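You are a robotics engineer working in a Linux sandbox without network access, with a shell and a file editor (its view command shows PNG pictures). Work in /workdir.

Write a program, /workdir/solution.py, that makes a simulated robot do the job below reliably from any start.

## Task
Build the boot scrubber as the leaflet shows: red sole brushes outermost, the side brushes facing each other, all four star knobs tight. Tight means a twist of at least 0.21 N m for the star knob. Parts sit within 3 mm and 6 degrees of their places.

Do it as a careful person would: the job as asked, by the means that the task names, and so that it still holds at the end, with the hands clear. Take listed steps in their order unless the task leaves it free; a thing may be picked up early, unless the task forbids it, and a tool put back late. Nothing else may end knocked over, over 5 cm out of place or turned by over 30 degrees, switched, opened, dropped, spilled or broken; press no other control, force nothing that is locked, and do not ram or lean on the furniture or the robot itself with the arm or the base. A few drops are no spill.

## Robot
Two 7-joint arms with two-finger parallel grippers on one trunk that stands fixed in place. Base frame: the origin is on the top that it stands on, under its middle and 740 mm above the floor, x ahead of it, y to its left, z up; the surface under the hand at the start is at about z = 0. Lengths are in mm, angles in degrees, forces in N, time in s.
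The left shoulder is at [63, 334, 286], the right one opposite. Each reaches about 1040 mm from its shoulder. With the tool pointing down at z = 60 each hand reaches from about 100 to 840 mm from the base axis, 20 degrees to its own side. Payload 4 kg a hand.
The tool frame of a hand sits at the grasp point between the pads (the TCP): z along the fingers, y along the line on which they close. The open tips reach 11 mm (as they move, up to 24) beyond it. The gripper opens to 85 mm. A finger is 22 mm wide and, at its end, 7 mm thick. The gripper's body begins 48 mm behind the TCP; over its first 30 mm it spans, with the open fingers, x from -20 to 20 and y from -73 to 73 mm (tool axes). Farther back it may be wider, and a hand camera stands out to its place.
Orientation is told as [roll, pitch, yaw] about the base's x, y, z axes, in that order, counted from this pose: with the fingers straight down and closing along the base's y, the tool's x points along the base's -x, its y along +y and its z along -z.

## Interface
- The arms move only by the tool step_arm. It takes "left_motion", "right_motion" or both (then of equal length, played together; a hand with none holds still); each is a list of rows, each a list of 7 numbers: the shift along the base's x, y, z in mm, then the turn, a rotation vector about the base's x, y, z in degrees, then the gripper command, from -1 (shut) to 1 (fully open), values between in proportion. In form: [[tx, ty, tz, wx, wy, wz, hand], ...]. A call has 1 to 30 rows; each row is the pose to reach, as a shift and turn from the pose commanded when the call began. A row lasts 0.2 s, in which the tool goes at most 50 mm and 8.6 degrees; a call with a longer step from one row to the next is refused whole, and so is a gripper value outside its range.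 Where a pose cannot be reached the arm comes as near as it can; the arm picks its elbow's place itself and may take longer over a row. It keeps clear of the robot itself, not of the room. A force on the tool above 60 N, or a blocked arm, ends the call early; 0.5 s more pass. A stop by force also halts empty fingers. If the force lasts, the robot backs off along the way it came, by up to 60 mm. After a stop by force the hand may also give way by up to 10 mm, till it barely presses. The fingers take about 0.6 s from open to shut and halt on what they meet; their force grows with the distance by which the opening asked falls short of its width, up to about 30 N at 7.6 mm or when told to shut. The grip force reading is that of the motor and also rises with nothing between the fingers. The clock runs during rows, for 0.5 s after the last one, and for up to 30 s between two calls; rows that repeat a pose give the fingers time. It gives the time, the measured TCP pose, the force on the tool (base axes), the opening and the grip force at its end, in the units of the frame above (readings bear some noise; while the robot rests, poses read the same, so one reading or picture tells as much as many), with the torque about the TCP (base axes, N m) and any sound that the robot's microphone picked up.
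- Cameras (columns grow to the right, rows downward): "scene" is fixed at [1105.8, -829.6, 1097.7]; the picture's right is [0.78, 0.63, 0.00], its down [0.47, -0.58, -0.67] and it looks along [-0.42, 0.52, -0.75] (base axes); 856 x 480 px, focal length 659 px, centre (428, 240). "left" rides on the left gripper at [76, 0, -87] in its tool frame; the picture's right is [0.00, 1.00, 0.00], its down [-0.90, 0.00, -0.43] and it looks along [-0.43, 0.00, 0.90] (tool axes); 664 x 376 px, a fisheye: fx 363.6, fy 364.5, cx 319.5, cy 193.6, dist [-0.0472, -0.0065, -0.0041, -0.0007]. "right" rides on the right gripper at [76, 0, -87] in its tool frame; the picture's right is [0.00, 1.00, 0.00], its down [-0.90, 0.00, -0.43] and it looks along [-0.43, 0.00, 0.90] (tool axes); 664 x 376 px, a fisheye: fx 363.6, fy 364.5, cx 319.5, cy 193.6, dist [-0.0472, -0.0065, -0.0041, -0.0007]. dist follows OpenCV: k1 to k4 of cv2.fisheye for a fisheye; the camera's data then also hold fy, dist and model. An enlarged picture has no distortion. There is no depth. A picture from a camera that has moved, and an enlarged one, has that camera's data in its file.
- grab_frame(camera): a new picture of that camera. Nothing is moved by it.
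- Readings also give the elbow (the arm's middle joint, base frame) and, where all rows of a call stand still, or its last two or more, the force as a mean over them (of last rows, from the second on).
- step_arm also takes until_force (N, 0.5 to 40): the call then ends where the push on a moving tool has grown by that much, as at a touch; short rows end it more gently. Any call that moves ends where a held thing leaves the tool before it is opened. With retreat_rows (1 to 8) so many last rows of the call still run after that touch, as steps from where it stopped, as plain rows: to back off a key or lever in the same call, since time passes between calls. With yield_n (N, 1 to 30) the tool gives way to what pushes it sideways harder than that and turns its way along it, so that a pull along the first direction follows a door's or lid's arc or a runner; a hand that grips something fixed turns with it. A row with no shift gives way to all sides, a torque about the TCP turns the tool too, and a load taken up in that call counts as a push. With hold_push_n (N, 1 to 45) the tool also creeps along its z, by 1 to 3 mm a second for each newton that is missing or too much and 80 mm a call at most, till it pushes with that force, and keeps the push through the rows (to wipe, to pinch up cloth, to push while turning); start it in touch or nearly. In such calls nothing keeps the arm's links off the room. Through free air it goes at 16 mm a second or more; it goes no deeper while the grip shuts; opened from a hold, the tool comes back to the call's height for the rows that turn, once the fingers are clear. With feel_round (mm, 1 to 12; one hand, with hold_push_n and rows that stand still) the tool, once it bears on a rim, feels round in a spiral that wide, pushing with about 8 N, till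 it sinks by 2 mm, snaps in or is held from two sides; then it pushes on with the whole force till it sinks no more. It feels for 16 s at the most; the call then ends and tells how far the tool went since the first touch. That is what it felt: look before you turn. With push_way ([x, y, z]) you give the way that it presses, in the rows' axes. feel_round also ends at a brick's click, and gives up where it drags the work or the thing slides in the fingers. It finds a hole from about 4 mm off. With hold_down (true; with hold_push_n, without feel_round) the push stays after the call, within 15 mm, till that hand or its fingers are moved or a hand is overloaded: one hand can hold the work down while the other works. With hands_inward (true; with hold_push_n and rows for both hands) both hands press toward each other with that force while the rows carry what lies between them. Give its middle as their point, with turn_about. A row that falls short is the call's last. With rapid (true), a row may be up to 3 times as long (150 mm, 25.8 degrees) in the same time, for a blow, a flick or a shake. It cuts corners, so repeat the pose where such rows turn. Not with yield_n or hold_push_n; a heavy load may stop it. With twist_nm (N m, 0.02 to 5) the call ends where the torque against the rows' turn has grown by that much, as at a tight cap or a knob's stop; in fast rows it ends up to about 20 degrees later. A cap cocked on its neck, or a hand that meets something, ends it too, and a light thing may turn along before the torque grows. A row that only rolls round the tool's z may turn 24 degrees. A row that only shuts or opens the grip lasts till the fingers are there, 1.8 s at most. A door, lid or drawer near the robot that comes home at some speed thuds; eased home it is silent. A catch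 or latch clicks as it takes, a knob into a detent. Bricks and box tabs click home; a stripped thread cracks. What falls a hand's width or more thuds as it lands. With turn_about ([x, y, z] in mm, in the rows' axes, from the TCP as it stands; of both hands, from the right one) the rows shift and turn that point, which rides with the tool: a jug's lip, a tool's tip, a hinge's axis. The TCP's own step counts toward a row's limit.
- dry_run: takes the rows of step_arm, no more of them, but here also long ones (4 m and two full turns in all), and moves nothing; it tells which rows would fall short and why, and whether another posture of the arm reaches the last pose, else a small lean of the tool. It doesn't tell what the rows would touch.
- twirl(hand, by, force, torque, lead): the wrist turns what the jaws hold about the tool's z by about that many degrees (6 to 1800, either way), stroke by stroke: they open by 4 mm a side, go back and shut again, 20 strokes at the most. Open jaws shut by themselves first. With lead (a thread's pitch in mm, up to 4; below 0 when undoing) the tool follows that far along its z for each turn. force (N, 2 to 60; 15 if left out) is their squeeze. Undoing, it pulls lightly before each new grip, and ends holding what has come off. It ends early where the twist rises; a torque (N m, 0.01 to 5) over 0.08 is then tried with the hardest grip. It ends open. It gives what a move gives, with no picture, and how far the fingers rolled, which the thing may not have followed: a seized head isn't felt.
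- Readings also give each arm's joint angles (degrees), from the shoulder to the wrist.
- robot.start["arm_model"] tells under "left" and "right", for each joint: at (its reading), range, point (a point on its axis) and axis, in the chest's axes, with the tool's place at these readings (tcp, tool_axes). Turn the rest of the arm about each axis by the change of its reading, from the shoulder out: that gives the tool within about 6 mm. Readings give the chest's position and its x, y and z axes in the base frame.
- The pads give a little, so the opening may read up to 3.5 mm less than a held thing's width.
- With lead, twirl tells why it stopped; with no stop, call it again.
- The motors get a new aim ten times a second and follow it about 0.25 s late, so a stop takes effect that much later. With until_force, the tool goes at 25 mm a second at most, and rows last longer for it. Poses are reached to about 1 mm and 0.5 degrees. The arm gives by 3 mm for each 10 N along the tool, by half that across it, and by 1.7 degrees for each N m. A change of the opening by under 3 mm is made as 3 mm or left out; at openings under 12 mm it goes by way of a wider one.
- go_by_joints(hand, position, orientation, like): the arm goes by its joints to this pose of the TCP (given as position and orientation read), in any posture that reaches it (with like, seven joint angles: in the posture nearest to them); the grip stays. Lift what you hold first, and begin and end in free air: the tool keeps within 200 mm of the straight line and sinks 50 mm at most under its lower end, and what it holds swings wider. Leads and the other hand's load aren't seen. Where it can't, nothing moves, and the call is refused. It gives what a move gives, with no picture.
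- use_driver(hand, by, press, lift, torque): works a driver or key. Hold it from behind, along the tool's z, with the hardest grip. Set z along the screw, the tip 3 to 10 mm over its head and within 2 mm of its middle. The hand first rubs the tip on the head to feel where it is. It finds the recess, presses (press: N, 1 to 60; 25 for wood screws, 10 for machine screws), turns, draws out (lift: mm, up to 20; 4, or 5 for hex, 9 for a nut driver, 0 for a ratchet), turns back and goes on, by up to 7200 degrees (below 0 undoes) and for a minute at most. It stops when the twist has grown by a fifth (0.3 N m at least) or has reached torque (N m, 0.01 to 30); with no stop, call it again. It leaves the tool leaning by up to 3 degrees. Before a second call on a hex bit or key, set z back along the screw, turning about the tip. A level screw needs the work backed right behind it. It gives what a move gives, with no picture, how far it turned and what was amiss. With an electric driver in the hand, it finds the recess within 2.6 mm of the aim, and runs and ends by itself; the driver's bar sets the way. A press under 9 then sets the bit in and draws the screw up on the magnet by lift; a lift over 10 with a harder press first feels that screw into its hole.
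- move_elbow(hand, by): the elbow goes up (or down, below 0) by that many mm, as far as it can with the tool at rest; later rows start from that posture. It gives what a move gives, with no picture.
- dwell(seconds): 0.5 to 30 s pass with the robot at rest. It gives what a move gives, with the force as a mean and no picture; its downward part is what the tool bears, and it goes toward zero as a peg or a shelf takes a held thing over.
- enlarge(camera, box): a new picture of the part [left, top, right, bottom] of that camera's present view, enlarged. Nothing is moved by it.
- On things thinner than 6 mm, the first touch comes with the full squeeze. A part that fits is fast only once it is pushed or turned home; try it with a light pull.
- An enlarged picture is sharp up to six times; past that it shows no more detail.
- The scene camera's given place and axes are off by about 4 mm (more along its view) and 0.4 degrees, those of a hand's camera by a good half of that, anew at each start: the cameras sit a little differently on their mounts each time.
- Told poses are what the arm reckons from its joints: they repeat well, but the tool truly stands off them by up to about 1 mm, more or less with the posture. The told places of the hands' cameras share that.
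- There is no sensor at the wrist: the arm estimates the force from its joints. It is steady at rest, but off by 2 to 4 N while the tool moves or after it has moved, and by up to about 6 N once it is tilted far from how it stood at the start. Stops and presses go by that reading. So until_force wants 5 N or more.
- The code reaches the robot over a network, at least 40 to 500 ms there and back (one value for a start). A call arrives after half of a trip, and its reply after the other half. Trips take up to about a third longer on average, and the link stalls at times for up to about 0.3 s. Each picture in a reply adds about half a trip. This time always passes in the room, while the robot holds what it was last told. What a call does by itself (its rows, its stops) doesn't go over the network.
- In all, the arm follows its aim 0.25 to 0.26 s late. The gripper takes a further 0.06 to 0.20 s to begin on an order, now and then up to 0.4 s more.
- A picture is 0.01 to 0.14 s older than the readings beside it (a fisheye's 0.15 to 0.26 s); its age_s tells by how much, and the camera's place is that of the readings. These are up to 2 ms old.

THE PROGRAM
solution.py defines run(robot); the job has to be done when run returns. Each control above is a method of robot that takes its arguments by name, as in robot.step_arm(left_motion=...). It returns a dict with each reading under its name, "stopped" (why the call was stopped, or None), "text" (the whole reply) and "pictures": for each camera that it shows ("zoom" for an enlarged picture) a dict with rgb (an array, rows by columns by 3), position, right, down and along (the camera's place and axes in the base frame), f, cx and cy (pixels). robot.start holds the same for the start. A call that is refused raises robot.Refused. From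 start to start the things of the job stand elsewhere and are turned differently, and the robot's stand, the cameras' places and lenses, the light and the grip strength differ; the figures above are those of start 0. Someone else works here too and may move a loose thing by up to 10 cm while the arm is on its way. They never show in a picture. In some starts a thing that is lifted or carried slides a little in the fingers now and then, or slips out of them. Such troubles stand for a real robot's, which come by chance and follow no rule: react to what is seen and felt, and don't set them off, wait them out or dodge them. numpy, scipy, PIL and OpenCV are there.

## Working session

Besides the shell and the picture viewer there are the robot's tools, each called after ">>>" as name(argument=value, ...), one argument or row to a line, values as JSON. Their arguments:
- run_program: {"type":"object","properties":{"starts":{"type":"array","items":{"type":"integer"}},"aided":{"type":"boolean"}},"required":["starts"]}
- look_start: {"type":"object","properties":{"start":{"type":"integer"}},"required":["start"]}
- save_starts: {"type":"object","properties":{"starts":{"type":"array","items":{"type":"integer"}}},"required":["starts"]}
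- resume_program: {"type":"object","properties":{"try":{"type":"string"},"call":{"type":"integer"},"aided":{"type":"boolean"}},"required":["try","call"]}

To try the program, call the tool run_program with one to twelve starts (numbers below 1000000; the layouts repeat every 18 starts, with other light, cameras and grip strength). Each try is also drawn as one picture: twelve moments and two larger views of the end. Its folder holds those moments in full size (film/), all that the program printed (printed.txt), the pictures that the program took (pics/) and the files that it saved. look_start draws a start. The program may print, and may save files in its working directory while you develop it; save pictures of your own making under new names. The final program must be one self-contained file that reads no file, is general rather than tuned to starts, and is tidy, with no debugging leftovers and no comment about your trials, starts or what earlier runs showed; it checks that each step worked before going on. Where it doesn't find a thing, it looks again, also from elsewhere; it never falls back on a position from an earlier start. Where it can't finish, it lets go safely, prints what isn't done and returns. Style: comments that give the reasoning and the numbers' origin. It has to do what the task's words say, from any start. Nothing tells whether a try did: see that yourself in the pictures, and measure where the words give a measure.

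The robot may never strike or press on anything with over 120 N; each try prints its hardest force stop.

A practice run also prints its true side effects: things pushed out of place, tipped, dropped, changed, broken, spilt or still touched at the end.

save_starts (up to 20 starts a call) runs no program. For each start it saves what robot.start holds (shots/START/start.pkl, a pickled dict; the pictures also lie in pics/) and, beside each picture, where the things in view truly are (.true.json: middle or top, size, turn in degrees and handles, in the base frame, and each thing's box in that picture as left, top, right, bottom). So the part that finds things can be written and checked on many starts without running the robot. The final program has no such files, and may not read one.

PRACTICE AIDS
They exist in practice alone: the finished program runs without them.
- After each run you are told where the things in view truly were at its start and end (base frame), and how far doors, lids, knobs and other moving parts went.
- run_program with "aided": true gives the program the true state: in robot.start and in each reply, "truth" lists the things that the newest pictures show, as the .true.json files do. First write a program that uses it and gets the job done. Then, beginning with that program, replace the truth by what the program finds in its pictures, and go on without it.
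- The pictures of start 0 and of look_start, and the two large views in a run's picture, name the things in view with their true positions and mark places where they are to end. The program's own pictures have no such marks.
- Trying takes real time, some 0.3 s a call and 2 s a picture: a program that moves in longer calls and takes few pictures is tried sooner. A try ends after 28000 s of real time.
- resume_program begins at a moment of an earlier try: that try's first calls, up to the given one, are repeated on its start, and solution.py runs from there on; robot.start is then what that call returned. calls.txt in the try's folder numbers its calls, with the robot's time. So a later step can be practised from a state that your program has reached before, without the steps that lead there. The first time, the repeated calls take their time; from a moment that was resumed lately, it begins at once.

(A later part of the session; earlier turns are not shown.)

```bash
cd /workdir && cat src/b_vision.py && cat dev/lib0.py
```

```text
# ---------------------------------------------------------------------------------- seeing

class Picture:
    """An undistorted picture with its camera's pose and the boxes that block its view."""

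    def __init__(self, shot, correction=np.eye(4), opening=None):
        self.told = np.eye(4)
        self.told[:3] = np.c_[shot['right'], shot['down'], shot['along'], shot['position']]
        self.told = motion(steps_of(self.told))  # the told axes are rounded
        self.camera = self.told @ correction
        self.f, self.centre = shot['f'], np.array([shot['cx'], shot['cy']]) - 0.5
        self.image = cv2.GaussianBlur(shot['rgb'].astype(np.float32), (0, 0), 0.7)
        self.hand = self.told @ inv(CAMERA)
        self.blocks = [] if opening is None else [(self.hand, *b) for b in finger_boxes(opening)]

    def project(self, points, camera=None):
        q = apply(inv(self.camera if camera is None else camera), points)
        return q[..., :2] / np.maximum(q[..., 2:], 1.0) * self.f + self.centre

    def on_level(self, pixels, z):
        """Where the rays through these pixels meet the height z."""
        flat = (np.asarray(pixels, float) - self.centre) / self.f
        rays = np.c_[flat, np.ones(len(flat))] @ self.camera[:3, :3].T
        return self.camera[:3, 3] + rays * (z - self.camera[2, 3]) / np.minimum(rays[:, 2:], -0.2)

    def sample(self, pixels):
        pixels = pixels.astype(np.float32)
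        return cv2.remap(self.image, pixels[..., 0], pixels[..., 1], cv2.INTER_LINEAR,
                         borderMode=cv2.BORDER_REPLICATE)

    def shows(self, points):
        pixels = self.project(points)
        seen = np.all((pixels > 4) & (pixels < np.array(self.image.shape[1::-1]) - 5), axis=-1)
        for T, low, high in self.blocks:
            eye = apply(inv(T), self.camera[:3, 3])
            way = apply(inv(T), points) - eye + 1e-9
            a, b = (low - eye) / way, (high - eye) / way
            enter, leave = np.minimum(a, b).max(-1), np.maximum(a, b).min(-1)
            seen &= ~((enter < leave) & (enter < 1) & (leave > 0))
        return seen

    def patch(self, T, xs, ys, z):
        """The colours (one row each) on a grid in the frame T, as far as it is in view."""
        grid = np.stack(np.meshgrid(np.linspace(*xs, 40), np.linspace(*ys, 9), [z]), -1)
        points = apply(T, grid[:, :, 0])
        return self.sample(self.project(points))[self.shows(points)]


def edge_hits(picture, T, edges, reach):
    """For each model point in view, the best edge within reach (mm) across the outline.

    Returns the model's rows, the pixels found, the normals in the picture and the weights.
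    """
    points = apply(T, edges[:, :3])
    seen = picture.shows(points)
    edges, points = edges[seen], points[seen]
    if not len(edges):
        return edges, np.zeros((0, 2)), np.zeros((0, 2)), np.zeros(0)
    at = picture.project(points)
    along = picture.project(points + np.cross([0, 0, 1], edges[:, 3:6]) @ T[:3, :3].T) - at
    out = picture.project(points + edges[:, 3:6] @ T[:3, :3].T) - at
    normal = along[:, ::-1] * [1, -1] / np.linalg.norm(along, axis=1)[:, None]
    normal *= np.sign(np.sum(normal * out, 1))[:, None]
    span = max(2.5, reach * np.median(np.linalg.norm(along, axis=1)))
    offsets = np.arange(-np.ceil(span) - 1, np.ceil(span) + 1.1, 0.5)
    profile = picture.sample(at[:, None] + offsets[:, None] * normal[:, None])
    change = profile[:, :-4] - profile[:, 4:]  # inside less outside, 2 pixels apart
    offsets = offsets[2:-2]
    strength = np.linalg.norm(change, axis=2)
    strength[edges[:, 6:7] * change[..., 0] < 0] = 0  # red tells wood and steel from tray and plate
    peak = np.zeros_like(strength, bool)
    peak[:, 1:-1] = (strength[:, 1:-1] >= strength[:, :-2]) & (strength[:, 1:-1] > strength[:, 2:])
    # The root and the window keep a strong edge nearby from outbidding a fair one at the place.
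    k = np.argmax(peak * np.sqrt(strength) * np.exp(-(offsets / span) ** 2), 1)
    k, rows = k.clip(1, len(offsets) - 2), np.arange(len(edges))
    before, best, after = (strength[rows, k + d] for d in (-1, 0, 1))
    shift = offsets[k] + (0.25 * (after - before) / (2 * best - before - after + 1e-6)).clip(-1, 1)
    contrast = best / (profile[rows, k + 2].max(1) + 30)
    weight = edges[:, 7] * peak[rows, k] * np.clip((contrast - 0.04) / 0.08, 0, 1)
    return edges, at + shift[:, None] * normal, normal, weight


def misses(picture, T, hits, camera=None):
    edges, found, normal, _ = hits
    return np.sum((picture.project(apply(T, edges[:, :3]), camera) - found) * normal, 1)


def solve(residuals, x, spread, weight, scale):
    """Gauss-Newton on pixel residuals; those beyond scale fade, and x is held to 0 by spread."""
    for _ in range(4):
        r = residuals(x)
        J = np.array([(residuals(x + 0.01 * unit) - r) / 0.01 for unit in np.eye(len(x))]).T
        w = weight / (1 + (r / scale) ** 2) ** 2
        prior = 1 / np.square(spread)
        x = x - np.linalg.solve(J.T @ (J * w[:, None]) + np.diag(prior), J.T @ (w * r) + prior * x)
    return x


def agreement(picture, T, edges):
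    """The share of the model's points in view that lie on an edge, and the share in view."""
    hits = edge_hits(picture, T, edges, 0.6)
    if not len(hits[0]):
        return 0.0, 0.0
    size = picture.f / np.linalg.norm(T[:3, 3] - picture.camera[:3, 3])  # pixels for each mm
    close = np.abs(misses(picture, T, hits)) < max(0.9, 0.35 * size)
    return np.sum(hits[3] * close) / np.sum(hits[0][:, 7]), len(hits[0]) / len(edges)


def fit(picture, guess, edges, spread, reach=4.0):
    """Moves the model onto the picture's edges; spread tells how sure the guess is, by axis."""
    x = np.zeros(6)
    size = picture.f / np.linalg.norm(guess[:3, 3] - picture.camera[:3, 3])
    for span in (reach, 0.6 * reach, 0.3 * reach, 0.8, 0.6):
        hits = edge_hits(picture, guess @ motion(x), edges, span)
        x = solve(lambda x: misses(picture, guess @ motion(x), hits), x, spread, hits[3],
                  max(0.8, 0.7 * span * size))
    return guess @ motion(x)


def matches(picture, kind, z, count):
    """Rough poses for a part with its underside at z: where its outline best meets the edges
    of the picture, redrawn as a plan of that height."""
    cell = 1.0 if kind.high[0] < 20 else 2.0 if kind is PLATE else 1.5
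    h, w = picture.image.shape[:2]
    corners = picture.on_level([(0, 0), (w, 0), (0, h), (w, h)], z + kind.top)[:, :2]
    low = np.maximum(corners.min(0), [100, -800])  # the top within the arms' reach
    high = np.minimum(corners.max(0), [950, 800])
    xs, ys = (np.arange(a, b, cell) for a, b in zip(low, high))
    plan = np.stack(np.meshgrid(xs, ys, [z + kind.top], indexing='ij'), -1)[:, :, 0]
    image = cv2.GaussianBlur(picture.sample(picture.project(plan)), (0, 0), 0.7)
    slope = (np.gradient(image, axis=0) + 1j * np.gradient(image, axis=1)) \
        / (image.max(2, keepdims=True) + 30) * picture.shows(plan)[..., None]
    signed = slope[..., 0] / np.hypot(np.abs(slope[..., 0]), 0.04)
    unsigned = np.sum(slope ** 2, 2) / (np.sum(np.abs(slope) ** 2, 2) + 0.04 ** 2)
    shape = [cv2.getOptimalDFTSize(n + int(kind.high[0] / cell)) for n in signed.shape]
    spectra = [np.fft.fft2(a.astype(np.complex64), shape) for a in (signed, unsigned)]
    # In a bar's plan its long sides count least: any two parallel lines would match them.
    weight = np.where((np.abs(kind.edges[:, 4]) == 1) & (kind.edges[:, 2] > 5), 0.5, 1.0)
    turn = np.degrees(2.5 * cell / kind.high[0])  # the step that moves its ends by 2.5 cells
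    best, best_yaw = np.full(signed.shape, -np.inf), np.zeros(signed.shape)
    for yaw in np.arange(0, min(kind.period, 180) or 1, min(turn, 10)):
        R = pose(yaw=yaw)[:2, :2]
        i, j = np.round(kind.edges[:, :2] @ R.T / cell).astype(int).T
        normal = (kind.edges[:, 3:5] @ R.T) @ [1, 1j]
        sign, total = kind.edges[:, 6], 0
        for spectrum, values in zip(spectra, (-sign * normal, (sign == 0) * normal ** 2)):
            if np.any(values):
                template = np.zeros(shape, np.complex64)
                np.add.at(template, (i, j), values * weight)
                total = total + spectrum * np.conj(np.fft.fft2(template))
        score = np.fft.ifft2(total).real[:len(xs), :len(ys)]
        best_yaw[score > best] = yaw
        best = np.maximum(best, score)
    found = []
    for _ in range(count):
        i, j = np.unravel_index(np.argmax(best), best.shape)
        found.append(pose(xs[i], ys[j], z, best_yaw[i, j]))
        offset = (plan[..., :2] - [xs[i], ys[j]]) @ found[-1][:2, :2]
        best[(np.abs(offset[..., 0]) < max(15, 0.5 * kind.high[0])) & (np.abs(offset[..., 1]) < 15)] = -np.inf
    return found


def looks_like(picture, kind, T):
    """Whether the colours on a fitted outline are those of the part. Only ratios are used, since
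    exposure and tint vary."""
    def colour(xs, ys, z=kind.top):
        colours = picture.patch(T, xs, ys, z)
        return colours.mean(0) + 1 if len(colours) > 20 else np.full(3, np.nan)

    if kind is PLATE:
        r, g, b = np.median(picture.patch(T, (-130, 130), (-115, 115), 5), 0)
        return g > 0.95 * r and g > 1.03 * b
    if kind in (RED, BLACK):
        r, g, b = colour((-60, 60), (-7, 7), 28)
        wood = np.nanmax([colour((80, 87), (-10, 10)), colour((-87, -80), (-10, 10)), [0] * 3], 0)
        redness = (r / g) / (wood[0] / max(wood[1], 1))
        return wood[0] > 1.25 * wood[2] and g < 0.6 * wood[1] and (redness > 1.3) == (kind is RED)
    r, g, b = colour((-0.8 * kind.high[0], 0.8 * kind.high[0]), (kind.low[1] / 2, -kind.low[1] / 2))
    if kind is SIDE:
        return r > 1.35 * b
    if kind in (CLAMP, SCRAPER):
        return 0.8 * b < r < 1.35 * b and g > 100
    return max(r, g, b) < 130 and r > 0.7 * b


def bristles_to_plus_y(picture, T):
    """Turns a side brush's frame so that its bristles, the streaky side, point to +y."""
    def streaks(side):
        points = apply(T, [[[x, side * y, 30] for x in np.arange(-60, 60, 0.5)] for y in (24, 32, 40)])
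        change = np.abs(np.diff(picture.sample(picture.project(points))[..., 0]))
        seen = picture.shows(points)[:, 1:]
        return np.median(change[seen]) if seen.sum() > 50 else 0.0
    return T if streaks(1) > streaks(-1) else T @ pose(yaw=180)


def detect(picture, kind, levels=None):
    """The poses of all parts of this kind in the picture, the clearest first."""
    loose = (10, 10, 8, 0.1, 0.1, 5) if kind.high[0] > 20 else (10, 10, 2, 0.1, 0.1, 10)
    found = []
    for z in levels or [kind.rest]:
        for guess in matches(picture, kind, z, 3 if kind is PLATE else 10):
            T = fit(picture, guess, kind.edges, loose, 4.0 if kind.high[0] > 20 else 2.0)
            quality, share = agreement(picture, T, kind.edges)
            if share > 0.55 and quality > 0.45 and looks_like(picture, kind, T):
                found.append((quality, bristles_to_plus_y(picture, T) if kind is SIDE else T))
    kept = []
    for quality, T in sorted(found, key=lambda pair: -pair[0]):
        if all(np.linalg.norm(T[:2, 3] - other[:2, 3]) > 18 for other in kept):
            kept.append(T)
    return kept
import numpy as np, pickle, cv2
from scipy.spatial.transform import Rotation as Rot
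R0=np.diag([-1.,1,-1])
def ori(yaw,tilt=0): return Rot.from_euler('xyz',[0,tilt,yaw],degrees=True).as_matrix()@R0
class Arm:
    def __init__(s,robot,name,sh):
        s.r=robot;s.n=name;s.sh=sh;s.g=1.0;s.side=1 if name=='left' else -1
    def rd(s,k): return s.sh['st'][s.n+'_'+k]
    @property
    def p(s): return np.array(s.rd('position'))
    @property
    def R(s): return Rot.from_euler('xyz',s.rd('orientation'),degrees=True).as_matrix()@R0
    def take(s,r,tag=''):
        s.sh['st']=r
        extra=[l for l in r['text'].split('\n') if not l.startswith(('left_','right_','chest','clock','left joints','right joints'))]
        log(tag,s.n,'t',r['clock'],'p',s.rd('position'),s.rd('orientation'),'F',s.rd('ft_force'),s.rd('torque'),'w',s.rd('width'),s.rd('gripper_force'),'q',[int(x) for x in s.rd('joint angles')],r['stopped'] or '',extra or '')
        return r
    def move(s,p,R=None,step=40,hold=1,**kw):
        d=np.array(p,float)-s.p
        w=np.zeros(3) if R is None else Rot.from_matrix(R@s.R.T).as_rotvec(degrees=True)
        n=int(max(np.linalg.norm(d)/step,np.linalg.norm(w)/8))+1
        rows=[[*map(float,d*k/n),*map(float,w*k/n),s.g] for k in range(1,n+1)]
        return s.take(s.r.step_arm(**{s.n+'_motion':(rows+[rows[-1]]*hold)[:30]},**kw),'mv')
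    def grip(s,w):
        s.g=float(np.clip(w/42.5-1,-1,1))
        return s.take(s.r.step_arm(**{s.n+'_motion':[[0,0,0,0,0,0,s.g]]*3}),'gr')
    def go(s,p,yaw,tilt=0):
        az=np.degrees(np.arctan2(p[1]-330*s.side,p[0]-60))
        like=[-s.side*az,40,0,85,0,50,s.side*(180-yaw+az)]
        return s.take(s.r.go_by_joints(hand=s.n,position=[float(x) for x in p],orientation=[0,tilt,(yaw+180)%360-180],like=[float(x) for x in like]),'go')
    def zoom(s,box=(150,20,490,360)):
        return s.r.enlarge(camera=s.n,box=[int(b) for b in box])['pictures']['zoom']
    def frame(s): return s.r.grab_frame(camera=s.n)['pictures'][s.n]
def scenezoom(robot,P,size):
    c=robot.start['pictures']['scene'];d=np.array(P)-c['position'];z=d@c['along']
    u=c['cx']+c['f']*(d@c['right'])/z;v=c['cy']+c['f']*(d@c['down'])/z;h=size*c['f']/z/2
    return robot.enlarge(camera='scene',box=[int(max(0,u-h*1.78)),int(max(0,v-h)),int(min(856,u+h*1.78)),int(min(480,v+h))])
def camtcp(cam,yaw,tilt): return np.array(cam,float)-ori(yaw,tilt)@[76,0,-87]
def truth(robot,name): return sorted([t for t in robot.start['truth'] if name in t['name']],key=lambda t:t['centre'][0])
def log(*a):
    with open('log.txt','a') as f: print(*a,file=f)
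def pix(A,X):
    q=A.R.T@(np.array(X,float)-A.p)-[76,0,-87];q=np.array([[0,1,0],[-.902,0,-.4315],[-.4315,0,.902]])@q
    r=np.hypot(q[0],q[1]);th=np.arctan2(r,q[2]);td=th*(1-.0472*th**2-.0065*th**4)
    return np.array([319.5,193.6])+364*td*q[:2]/max(r,1e-9),np.linalg.norm(q)
def zoomat(A,X,size):
    uv,d=pix(A,X);h=min(188,max(45,364*size/d/2));uv=np.clip(uv,h,[664-h,376-h])
    return A.zoom((uv[0]-h,uv[1]-h,uv[0]+h,uv[1]+h))
```

```bash
cd /workdir && cat dev/t1.py dev/off.py dev/ba.py dev/exp2.py; cat kin.py; cat mont.py
```

```text
exec(open('/workdir/dev/off.py').read())
print(CAMERA.round(3))
for run in ('004_start0','004_start3','004_start6'):
    Z=sorted(glob.glob(f'/workdir/runs/{run}/pics/*zoom.png'))
    for i in (6,15):
        p=Picture(load(Z[i]),opening=85)
        for k in (RED,BLACK,SCRAPER,SLEEVE,CLAMP,SIDE,KNOB):
            t=time.time();r=detect(p,k)
            if r: print(run,i,k.name,f'{time.time()-t:.1f}s',[show(T)+'%.2f/%.2f'%agreement(p,T,k.edges) for T in r])
for s in range(18):
    d=pickle.load(open(f'/workdir/shots/{s}/start.pkl','rb'));p=Picture(d['pictures']['scene'])
    print(s,[show(T)+'%.2f'%agreement(p,T,PLATE.edges)[0] for T in detect(p,PLATE)],end='; ')
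import sys,glob,time,json,pickle;sys.path.insert(0,'/workdir')
from dv import load
exec(open('/workdir/src/a_model.py').read()+open('/workdir/src/b_vision.py').read())
np.set_printoptions(precision=2,suppress=True,linewidth=170)
def show(T): return f'({T[0,3]:.1f},{T[1,3]:.1f},{T[2,3]:.1f},y{wrapped(heading(T)):.1f})'
def overlay(p,items,name):
    im=np.ascontiguousarray(p.image.clip(0,255).astype(np.uint8)[:,:,::-1])
    for T,e in items:
        P=apply(T,e[:,:3])
        for uv in p.project(P)[p.shows(P)]: cv2.circle(im,(int(uv[0]*16),int(uv[1]*16)),10,(0,255,0),-1,cv2.LINE_AA,4)
    cv2.imwrite(name,im)
import sys,glob,json;sys.path.insert(0,'/workdir')
from dv import *
from scipy.spatial.transform import Rotation as Rot
from scipy.optimize import least_squares
from scipy.ndimage import map_coordinates
np.set_printoptions(precision=2,suppress=True,linewidth=170)
def proj(p,X,m=np.zeros(6)):
    R=np.array([p['right'],p['down'],p['along']]).T
    c=p['position']+R@m[:3];R=R@Rot.from_rotvec(m[3:],degrees=True).as_matrix()
    q=(X-c)@R
    return q[...,:2]/q[...,2:]*p['f']+[p['cx'],p['cy']]
def model(g):
    return np.array([[x,y*g[2],g[3]] for x in(-g[0],-g[1],g[1],g[0]) for y in(-1,1)]+[[x*g[4],y*g[5],g[6]] for x in(-1,1) for y in(-1,1)])
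def world(X,q): return X@Rot.from_euler('z',q[2],degrees=True).as_matrix().T+[q[0],q[1],0]
g0=np.array([69,23,93,17,100,93,105.])
def disc(p,X,r,m,rng):
    G=cv2.GaussianBlur(p['rgb'].astype(np.float32).min(2),(0,0),0.6)
    a=np.linspace(0,2*np.pi,24,endpoint=False);N=np.c_[np.cos(a),np.sin(a),0*a]
    s=np.arange(-rng,rng+.01,0.1);D=np.stack(np.meshgrid(s,s,[0]),-1).reshape(-1,3)
    def S(rr):
        uv=proj(p,X+D[:,None]+N*rr,m);return map_coordinates(G,[uv[...,1],uv[...,0]],order=1,cval=0)
    d=S(r-0.45)-S(r+0.45);sc=(np.sign(d)*np.sqrt(np.abs(d))).mean(1);k=sc.argmax()
    return proj(p,X+D[k],m),sc[k]
data=[]
for run,q0 in (('004_start0',[537,-67,1]),('004_start3',[570,40,1]),('004_start6',[465,-6,-4])):
    Z=sorted(glob.glob(f'/workdir/runs/{run}/pics/*zoom.png'))
    for h,fs in (('R',Z[0:5]),('L',Z[9:14])):
        ps=[load(f) for f in fs];q=np.array(q0,float);m=np.zeros(6)
        for rng in (6,1.5):
            obs=[]
            for i,p in enumerate(ps):
                for j,X in enumerate(world(model(g0),q)):
                    uv,sc=disc(p,X,2.2 if j<8 else 3.2,m,rng)
                    if sc>4.5: obs.append((i,j,uv))
            def res(x,g=g0,obs=obs,ps=ps):
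                W=world(model(g),x[:3])
                return np.concatenate([proj(ps[i],W[j],x[3:9])-uv for i,j,uv in obs]+[x[3:6]/25,x[6:9]/2.5])
            r=least_squares(res,np.r_[q,m],loss='cauchy',f_scale=0.7);q=r.x[:3];m=r.x[3:]
        e=r.fun[:-6].reshape(-1,2);I=np.array([o[0] for o in obs])
        print(run,h,q,m,len(obs),np.median(np.abs(e)));print('   ',[np.median(e[I==i],0) for i in range(5)])
        data.append((ps,obs,r.x))
import pickle;pickle.dump([(d[1],d[2]) for d in data],open('/tmp/ba.pkl','wb'))
def res(x):
    g=np.r_[x[:4],100,x[4:6]];out=[]
    for k,(ps,obs,x0) in enumerate(data):
        y=x[6+k*39:6+(k+1)*39];W=world(model(g),x0[:3]+y[:3])
        for i,p in enumerate(ps):
            o=[a for a in obs if a[0]==i];out.append((proj(p,W[[a[1] for a in o]],x0[3:]+y[3:9]+y[9+6*i:15+6*i])-[a[2] for a in o]).ravel())
        out.append((y[9:].reshape(5,6)/[.4,.4,.4,.06,.06,.06]*0.2).ravel());out.append(y[:9]*0.01)
    return np.concatenate(out)
r=least_squares(res,np.r_[g0[:4],g0[5:],np.zeros(39*6)],loss='cauchy',f_scale=0.4,max_nfev=25)
print(r.x[:6],np.median(np.abs(r.fun)))
for k in range(6): y=r.x[6+k*39:6+(k+1)*39];print(data[k][2]+y[:9],y[9:].reshape(5,6).std(0))
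def run(robot):
    sh={'st':robot.start};L=Arm(robot,'left',sh);R=Arm(robot,'right',sh)
    T=lambda n,i:(np.array(truth(robot,n)[i]['centre'],float),truth(robot,n)[i]['yaw']-90)
    c,a=T('plate',0);c[2]=0;Z=Rot.from_euler('z',a,degrees=True).as_matrix()
    L.move([450,380,380]); R.move([450,-380,380])
    R.go([450,-380,350],270,20);L.go([450,380,350],90,20)
    def above(A,X,d,yaw,size,tilt=20):
        A.move(camtcp(X+[0,0,d],yaw,tilt),ori(yaw,tilt),hold=2);return zoomat(A,X,size)
    R.move(c+[0,0,200])
    above(R,c+Z@[100,-93,105],150,270+a,30)
    above(R,c+Z@[121,-60,29],225,270+a,30)
    above(R,c+Z@[121,60,29],225,270+a,30)
    R.move([500,-300,200])
    s,b=T('sleeve',1);above(R,s+[0,0,15],150,270,40)
    s,b=T('scraper',1);above(R,s+[0,0,22],160,270+b,150)
    s,b=T('red sole',0);above(R,s+[0,85,-3],170,270+b,60)
    def pick(A,s,yaw,w,ztip,tilt=20,off=0):
        Ro=ori(yaw,tilt);p=np.array([s[0],s[1],0.])+ori(yaw)[:,0]*off+[0,0,ztip+11*np.sin(np.radians(tilt))]-Ro[:,2]*23.5
        A.move(p+[0,0,70],Ro);A.grip(w);A.move(p+[0,0,70],Ro);A.move(p,Ro,step=5,until_force=8);A.grip(0);robot.dwell(seconds=.5)
        A.zoom((132,0,508,376));scenezoom(robot,p,200)
        A.move(p+[0,0,50],step=10);A.take(robot.dwell(seconds=1),'dw');A.zoom((132,0,508,376));scenezoom(robot,p+[0,0,50],200)
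        A.move(p,step=5,until_force=8);A.grip(w);A.move(p+[0,0,130],step=20)
    pick(R,s,270+b,44,7,off=5)
    s,b=T('scraper',1);pick(R,s,270+b,22,30)
    s,b=T('sleeve',1);pick(R,s,270+b,40,15)
    R.move([450,-380,250])
    s,b=T('knob',0);above(L,s+[0,0,9],150,180,45)
    L.move(L.p+[0,0,30],ori(180));pick(L,s,180,50,7,tilt=0)
    L.move([550,330,200],ori(90,20))
    s,b=T('clamp',0);above(L,s+[0,-95,4],170,90+b,50);pick(L,s,90+b,42,8,off=10)
    s,b=T('side',1);above(L,s+[0,-85,18],170,90+b,90);pick(L,s,90+b,80,12,off=10)
import numpy as np,pickle
from scipy.spatial.transform import Rotation as Rot
from scipy.optimize import least_squares
M=pickle.load(open('/workdir/shots/0/start.pkl','rb'))['arm_model']
R0=np.diag([-1.,1,-1])
def fk(h,q):
    m=M[h];R=np.eye(3);t=np.zeros(3);pts=[]
    for a,p,d in zip(m['axis'],m['point'],np.array(q)-m['at']):
        p=np.array(p);pts.append(R@p+t+[0,0,285.7])
        Ri=Rot.from_rotvec(np.array(a)*np.radians(d)).as_matrix()
        t=t+R@(p-Ri@p);R=R@Ri
    return R@m['tcp']+t+[0,0,285.7],R@np.array(m['tool_axes']).T,np.array(pts)
def ik(h,p,yaw,tilt,like):
    Rt=Rot.from_euler('xyz',[0,tilt,yaw],degrees=True).as_matrix()@R0
    def f(q):
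        x,R,_=fk(h,q)
        return np.r_[x-p,Rot.from_matrix(R@Rt.T).as_rotvec(degrees=True)*3,(q-like)[:6]*0.01]
    r=least_squares(f,np.array(like,float)); return r.x,np.abs(r.fun[:6]).max()
import cv2,sys,numpy as np
out=sys.argv[1]; nc=int(sys.argv[2]); fs=sys.argv[3:]
ims=[cv2.imread(f) for f in fs]
H=max(i.shape[0] for i in ims); W=max(i.shape[1] for i in ims)
ims=[cv2.copyMakeBorder(i,0,H-i.shape[0],0,W-i.shape[1],cv2.BORDER_CONSTANT) for i in ims]
while len(ims)%nc: ims.append(np.zeros_like(ims[0]))
cv2.imwrite(out,np.vstack([np.hstack(ims[j:j+nc]) for j in range(0,len(ims),nc)]))
```

View /workdir/start0/pics/000_scene.png

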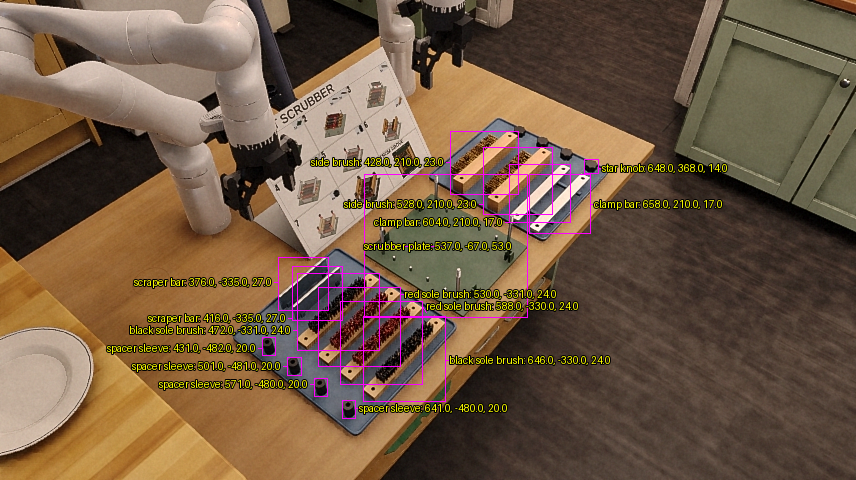

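```bash
cd /workdir && ls pics start0 start0/pics runs/005_start3 runs/005_start3/pics | head -120; cat runs/005_start3/log.txt | cut -c1-260 | head -40; cat dv.py; nproc; free -g
```

```text
pics:
a.png
b.png
c.png
leaf.png
mont0.png
mont1.png
mont2.png

runs/005_start3:
calls.txt
film
film.png
log.txt
pics
printed.txt
solution.py

runs/005_start3/pics:
000_left.json
000_left.png
000_right.json
000_right.png
000_scene.json
000_scene.png
009_zoom.json
009_zoom.png
011_zoom.json
011_zoom.png
014_zoom.json
014_zoom.png
018_zoom.json
018_zoom.png
020_zoom.json
020_zoom.png
022_zoom.json
022_zoom.png
031_zoom.json
031_zoom.png
032_zoom.json
032_zoom.png
036_zoom.json
036_zoom.png
037_zoom.json
037_zoom.png
050_zoom.json
050_zoom.png
051_zoom.json
051_zoom.png
055_zoom.json
055_zoom.png
056_zoom.json
056_zoom.png
069_zoom.json
069_zoom.png
070_zoom.json
070_zoom.png
074_zoom.json
074_zoom.png
075_zoom.json
075_zoom.png
083_zoom.json
083_zoom.png
093_zoom.json
093_zoom.png
094_zoom.json
094_zoom.png
097_zoom.json
097_zoom.png
098_zoom.json
098_zoom.png
106_zoom.json
106_zoom.png
114_zoom.json
114_zoom.png
115_zoom.json
115_zoom.png
118_zoom.json
118_zoom.png
119_zoom.json
119_zoom.png
125_zoom.json
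125_zoom.png
133_zoom.json
133_zoom.png
134_zoom.json
134_zoom.png
138_zoom.json
138_zoom.png
139_zoom.json
139_zoom.png

start0:
pics

start0/pics:
000_left.json
000_left.png
000_right.json
000_right.png
000_scene.json
000_scene.png
mv left t 2.5 p [449.9, 380.5, 380.4] [0.0, 0.0, 0.0] F [1.3, 1.6, -0.7] [-0.34, -0.01, -0.03] w 85.1 0.1 q [-43, 16, -48, 79, 12, 89, 175]  
mv right t 4.1 p [449.5, -380.2, 380.6] [0.1, -0.2, -0.1] F [-1.2, 0.0, -0.2] [-0.06, -0.1, 0.17] w 85.1 0.1 q [44, 18, 74, 82, -18, 91, -151]  
go right t 18.1 p [450.0, -380.1, 350.2] [0.0, 19.9, -90.3] F [-0.3, 0.0, -0.4] [-0.02, 0.06, 0.05] w 85.1 0.0 q [-35, 16, -18, 83, -14, 87, 108]  
go left t 22.5 p [449.9, 380.1, 350.3] [-0.2, 20.0, 89.9] F [-1.8, 1.5, -1.8] [-0.39, -0.24, -0.09] w 85.1 0.1 q [-43, 17, -30, 83, -10, 86, 105]  
mv right t 26.0 p [569.5, 40.0, 199.4] [-0.1, 19.9, -89.9] F [0.1, -2.5, -1.1] [0.35, 0.16, -0.11] w 85.1 0.0 q [17, 43, -20, 68, -3, 59, 60]  
mv right t 28.1 p [672.5, -93.2, 147.2] [0.0, 19.9, -89.2] F [0.4, -0.7, 0.3] [-0.02, 0.19, -0.03] w 85.1 0.0 q [3, 54, -21, 57, -2, 65, 76]  
mv right t 29.8 p [692.9, -59.0, 146.9] [0.2, 20.0, -88.8] F [-0.2, -1.0, -0.5] [0.05, 0.05, -0.01] w 85.1 0.0 q [7, 58, -20, 47, -2, 69, 74]  
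mv right t 32.0 p [690.3, 60.1, 146.1] [0.0, 20.2, -88.8] F [0.7, 0.2, 0.6] [-0.11, 0.32, -0.02] w 85.1 0.0 q [19, 65, -18, 30, -1, 76, 65]  
mv right t 35.5 p [500.5, -300.0, 200.6] [0.0, 20.2, -89.3] F [1.1, -1.4, -0.7] [0.25, 0.35, -0.03] w 85.1 0.1 q [-29, 29, -28, 96, -7, 59, 98]  
mv right t 37.7 p [514.8, -448.6, 76.8] [-0.1, 20.2, -89.7] F [0.6, -1.3, -0.8] [0.16, 0.16, 0.19] w 85.1 0.1 q [-40, 46, -23, 91, -1, 53, 114]  
mv right t 40.2 p [434.6, -300.7, 101.3] [0.2, 19.8, -91.2] F [-0.5, -0.3, -1.0] [0.08, 0.08, -0.07] w 85.1 0.1 q [-31, 32, -27, 116, -8, 36, 103]  
mv right t 42.6 p [548.2, -214.7, 83.2] [-0.3, 20.1, -90.9] F [-0.3, -0.8, -1.2] [0.08, 0.19, -0.13] w 85.1 0.1 q [-13, 43, -23, 95, -6, 42, 90]  
mv right t 44.3 p [549.3, -260.8, 102.5] [0.1, 19.8, -91.2] F [0.8, -0.6, 0.6] [0.15, 0.35, -0.03] w 85.1 0.0 q [-19, 41, -23, 95, -5, 46, 93]  
gr right t 46.0 p [549.3, -260.9, 102.4] [0.0, 19.8, -91.2] F [0.7, -0.5, 0.5] [0.15, 0.36, -0.03] w 44.8 0.1 q [-19, 41, -23, 95, -5, 46, 93]  
mv right t 47.2 p [548.3, -261.4, 103.2] [0.4, 20.2, -90.6] F [1.1, -0.4, 0.8] [0.13, 0.25, 0.02] w 44.8 0.1 q [-19, 41, -24, 95, -5, 45, 94]  
mv right t 51.1 p [549.0, -260.5, 32.8] [-0.3, 20.0, -91.1] F [1.2, -0.3, -0.6] [0.07, 0.37, 0.25] w 44.8 0.1 q [-18, 49, -23, 96, -4, 37, 95]  
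gr right t 52.9 p [549.2, -260.6, 33.0] [-0.3, 20.0, -91.0] F [1.5, -0.6, 0.0] [0.18, 0.34, 0.17] w 28.1 29.8 q [-18, 49, -23, 96, -4, 37, 95]  
mv right t 56.8 p [549.2, -261.2, 83.4] [-0.3, 20.0, -91.1] F [0.1, -1.6, -1.2] [0.15, 0.14, -0.13] w 28.1 29.6 q [-18, 43, -23, 95, -6, 44, 95]  
dw right t 58.6 p [548.8, -261.1, 82.7] [-0.3, 20.0, -91.1] F [0.1, -1.3, -1.3] [0.11, 0.14, -0.14] w 28.1 30.8 q [-18, 43, -23, 95, -6, 44, 95]  
mv right t 62.2 p [549.1, -260.8, 32.7] [-0.3, 20.0, -91.1] F [0.5, -0.3, 0.8] [0.21, 0.24, 0.17] w 28.1 29.5 q [-18, 49, -22, 96, -5, 37, 96]  
gr right t 63.8 p [549.0, -260.9, 32.7] [-0.3, 20.0, -91.1] F [0.3, 0.2, -0.8] [0.02, 0.18, 0.13] w 43.9 0.0 q [-18, 49, -22, 96, -5, 37, 96]  
mv right t 66.1 p [549.0, -261.3, 163.4] [-0.3, 20.0, -91.0] F [1.3, -0.1, -0.8] [0.05, 0.38, -0.17] w 43.9 0.0 q [-20, 36, -25, 90, -6, 55, 92]  
mv right t 67.9 p [434.6, -266.5, 125.1] [-0.1, 20.0, -91.1] F [1.1, -0.1, 0.4] [0.1, 0.36, 0.07] w 43.9 0.0 q [-26, 28, -27, 115, -11, 39, 99]  
gr right t 69.6 p [434.8, -266.5, 125.0] [-0.1, 20.0, -91.1] F [1.0, 0.1, 0.4] [0.06, 0.34, 0.04] w 22.0 0.0 q [-26, 29, -27, 115, -11, 39, 99]  
mv right t 70.8 p [435.6, -267.1, 126.3] [-0.1, 20.0, -91.1] F [0.9, -0.9, -0.3] [0.2, 0.33, 0.0] w 22.0 0.1 q [-27, 28, -27, 115, -11, 39, 99]  
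mv right t 74.7 p [433.9, -267.2, 55.8] [-0.2, 20.0, -91.1] F [1.4, -1.2, 0.1] [0.29, 0.44, 0.12] w 22.0 0.0 q [-25, 38, -26, 119, -9, 27, 101]  
gr right t 76.5 p [434.1, -267.1, 55.8] [0.3, 19.6, -91.0] F [2.4, -0.4, 0.1] [0.19, 0.56, 0.05] w 4.9 27.9 q [-25, 38, -25, 119, -9, 26, 101]  
mv right t 80.6 p [435.1, -267.1, 105.7] [0.3, 19.6, -90.9] F [0.1, -1.0, -2.9] [0.19, 0.22, -0.03] w 4.9 28.1 q [-26, 31, -27, 117, -9, 35, 99]  
dw right t 82.4 p [435.0, -267.1, 105.5] [0.3, 19.6, -90.9] F [0.2, -1.1, -2.6] [0.2, 0.23, -0.03] w 4.9 28.3 q [-26, 31, -27, 117, -9, 35, 99]  
mv right t 86.1 p [434.9, -266.9, 55.5] [0.3, 19.6, -90.9] F [1.3, -2.4, -1.5] [0.35, 0.25, 0.3] w 4.9 28.6 q [-25, 38, -26, 119, -8, 26, 100]  
gr right t 87.8 p [434.9, -266.9, 55.4] [0.2, 19.6, -90.9] F [1.2, -2.2, 0.6] [0.37, 0.24, 0.28] w 22.0 0.1 q [-25, 38, -26, 119, -8, 26, 100]  
mv right t 90.2 p [435.0, -267.2, 186.2] [0.1, 19.9, -91.0] F [0.2, -0.7, -0.2] [0.16, 0.2, -0.14] w 22.0 0.0 q [-28, 22, -28, 111, -12, 50, 98]  
mv right t 92.3 p [514.8, -415.3, 110.3] [0.0, 19.9, -91.0] F [-0.3, 0.5, -1.6] [-0.14, 0.31, 0.1] w 22.0 0.1 q [-37, 40, -22, 94, -5, 53, 111]  
gr right t 94.0 p [514.7, -415.0, 110.3] [0.0, 19.9, -91.0] F [-0.5, 0.5, -1.7] [-0.12, 0.28, 0.08] w 40.0 0.0 q [-37, 40, -22, 94, -5, 53, 111]  
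mv right t 95.2 p [515.1, -415.0, 111.5] [0.1, 19.9, -91.0] F [-0.4, -1.3, -0.9] [0.12, 0.32, -0.01] w 40.0 0.1 q [-37, 40, -22, 94, -5, 53, 110]  
mv right t 99.1 p [514.4, -414.9, 40.6] [0.0, 19.9, -91.0] F [-0.3, 0.7, 1.5] [-0.24, 0.06, 0.16] w 40.0 0.0 q [-36, 48, -22, 96, -3, 44, 112]  
gr right t 100.9 p [514.5, -415.0, 40.8] [0.0, 19.9, -91.0] F [-0.2, 0.4, 1.7] [-0.2, 0.07, 0.17] w 20.0 29.7 q [-36, 48, -22, 96, -3, 44, 112]  
mv right t 105.1 p [514.8, -414.6, 90.5] [0.0, 19.9, -91.0] F [-1.0, -0.6, -0.1] [0.21, -0.06, -0.13] w 20.0 29.4 q [-37, 42, -23, 94, -4, 50, 110]  
dw right t 106.8 p [514.8, -414.6, 90.3] [0.0, 19.9, -91.0] F [-0.8, -0.5, 0.0] [0.19, -0.02, -0.11] w 20.0 30.1 q [-37, 42, -23, 94, -4, 50, 110]  
mv right t 110.5 p [515.0, -415.2, 41.0] [0.0, 19.9, -91.1] F [1.4, -0.7, 0.1] [0.22, 0.2, 0.14] w 20.0 29.7 q [-36, 48, -21, 96, -3, 44, 112]  
import json,cv2,numpy as np
def load(f):
    j=json.load(open(f[:-4]+'.json')); j={k:(np.array(v) if isinstance(v,list) else v) for k,v in j.items()}
    j['rgb']=cv2.imread(f)[:,:,::-1].copy(); return j
def bp(p,u,v,z):
    d=p['along']+p['right']*(u-p['cx'])/p['f']+p['down']*(v-p['cy'])/p['f']
    return p['position']+d*(z-p['position'][2])/d[2]
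2
               total        used        free      shared  buff/cache   available
Mem:               3           0           3           0           0           3
Swap:              0           0           0
```

View /workdir/pics/leaf.png

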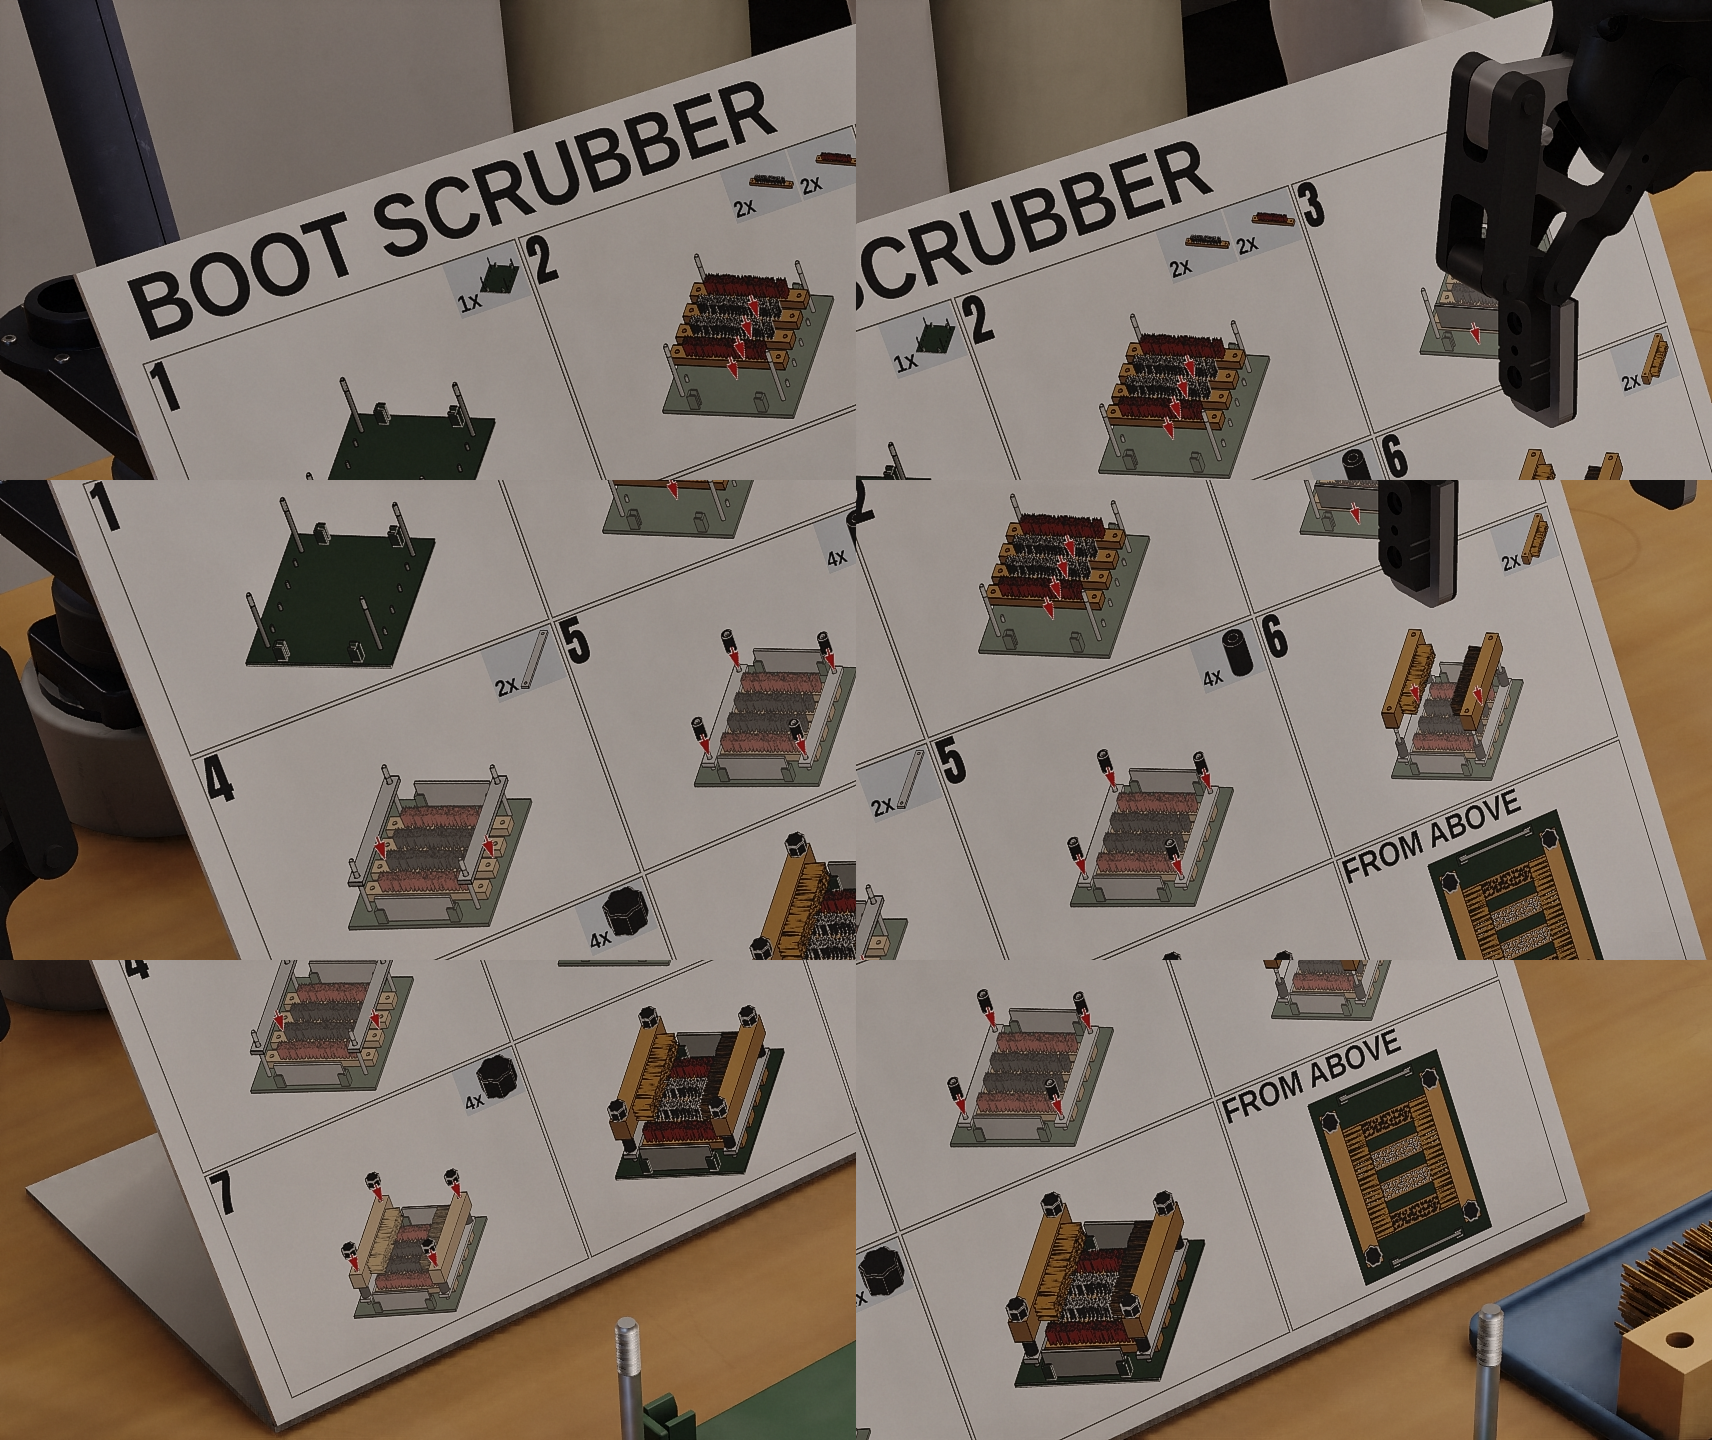

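```bash
cd /workdir && Z=($(ls runs/005_start3/pics/*zoom.png)); python3 mont.py pics/a.png 3 ${Z[8]} ${Z[12]} ${Z[16]} ${Z[21]} ${Z[26]} ${Z[31]}; Z=($(ls runs/004_start3/pics/*zoom.png)); python3 mont.py pics/b.png 3 ${Z[0]} ${Z[2]} ${Z[6]} ${Z[9]} ${Z[11]} ${Z[15]}; cat runs/005_start3/pics/009_zoom.json
```

```text
{"position": [672.4, -50.9, 253.9], "right": [0.9999, 0.0139, -0.0002], "down": [0.0139, -0.9951, 0.0983], "along": [0.0012, -0.0983, -0.9952], "f": 2477.0, "cx": 342.4, "cy": 587.5, "age_s": 0.212}
```

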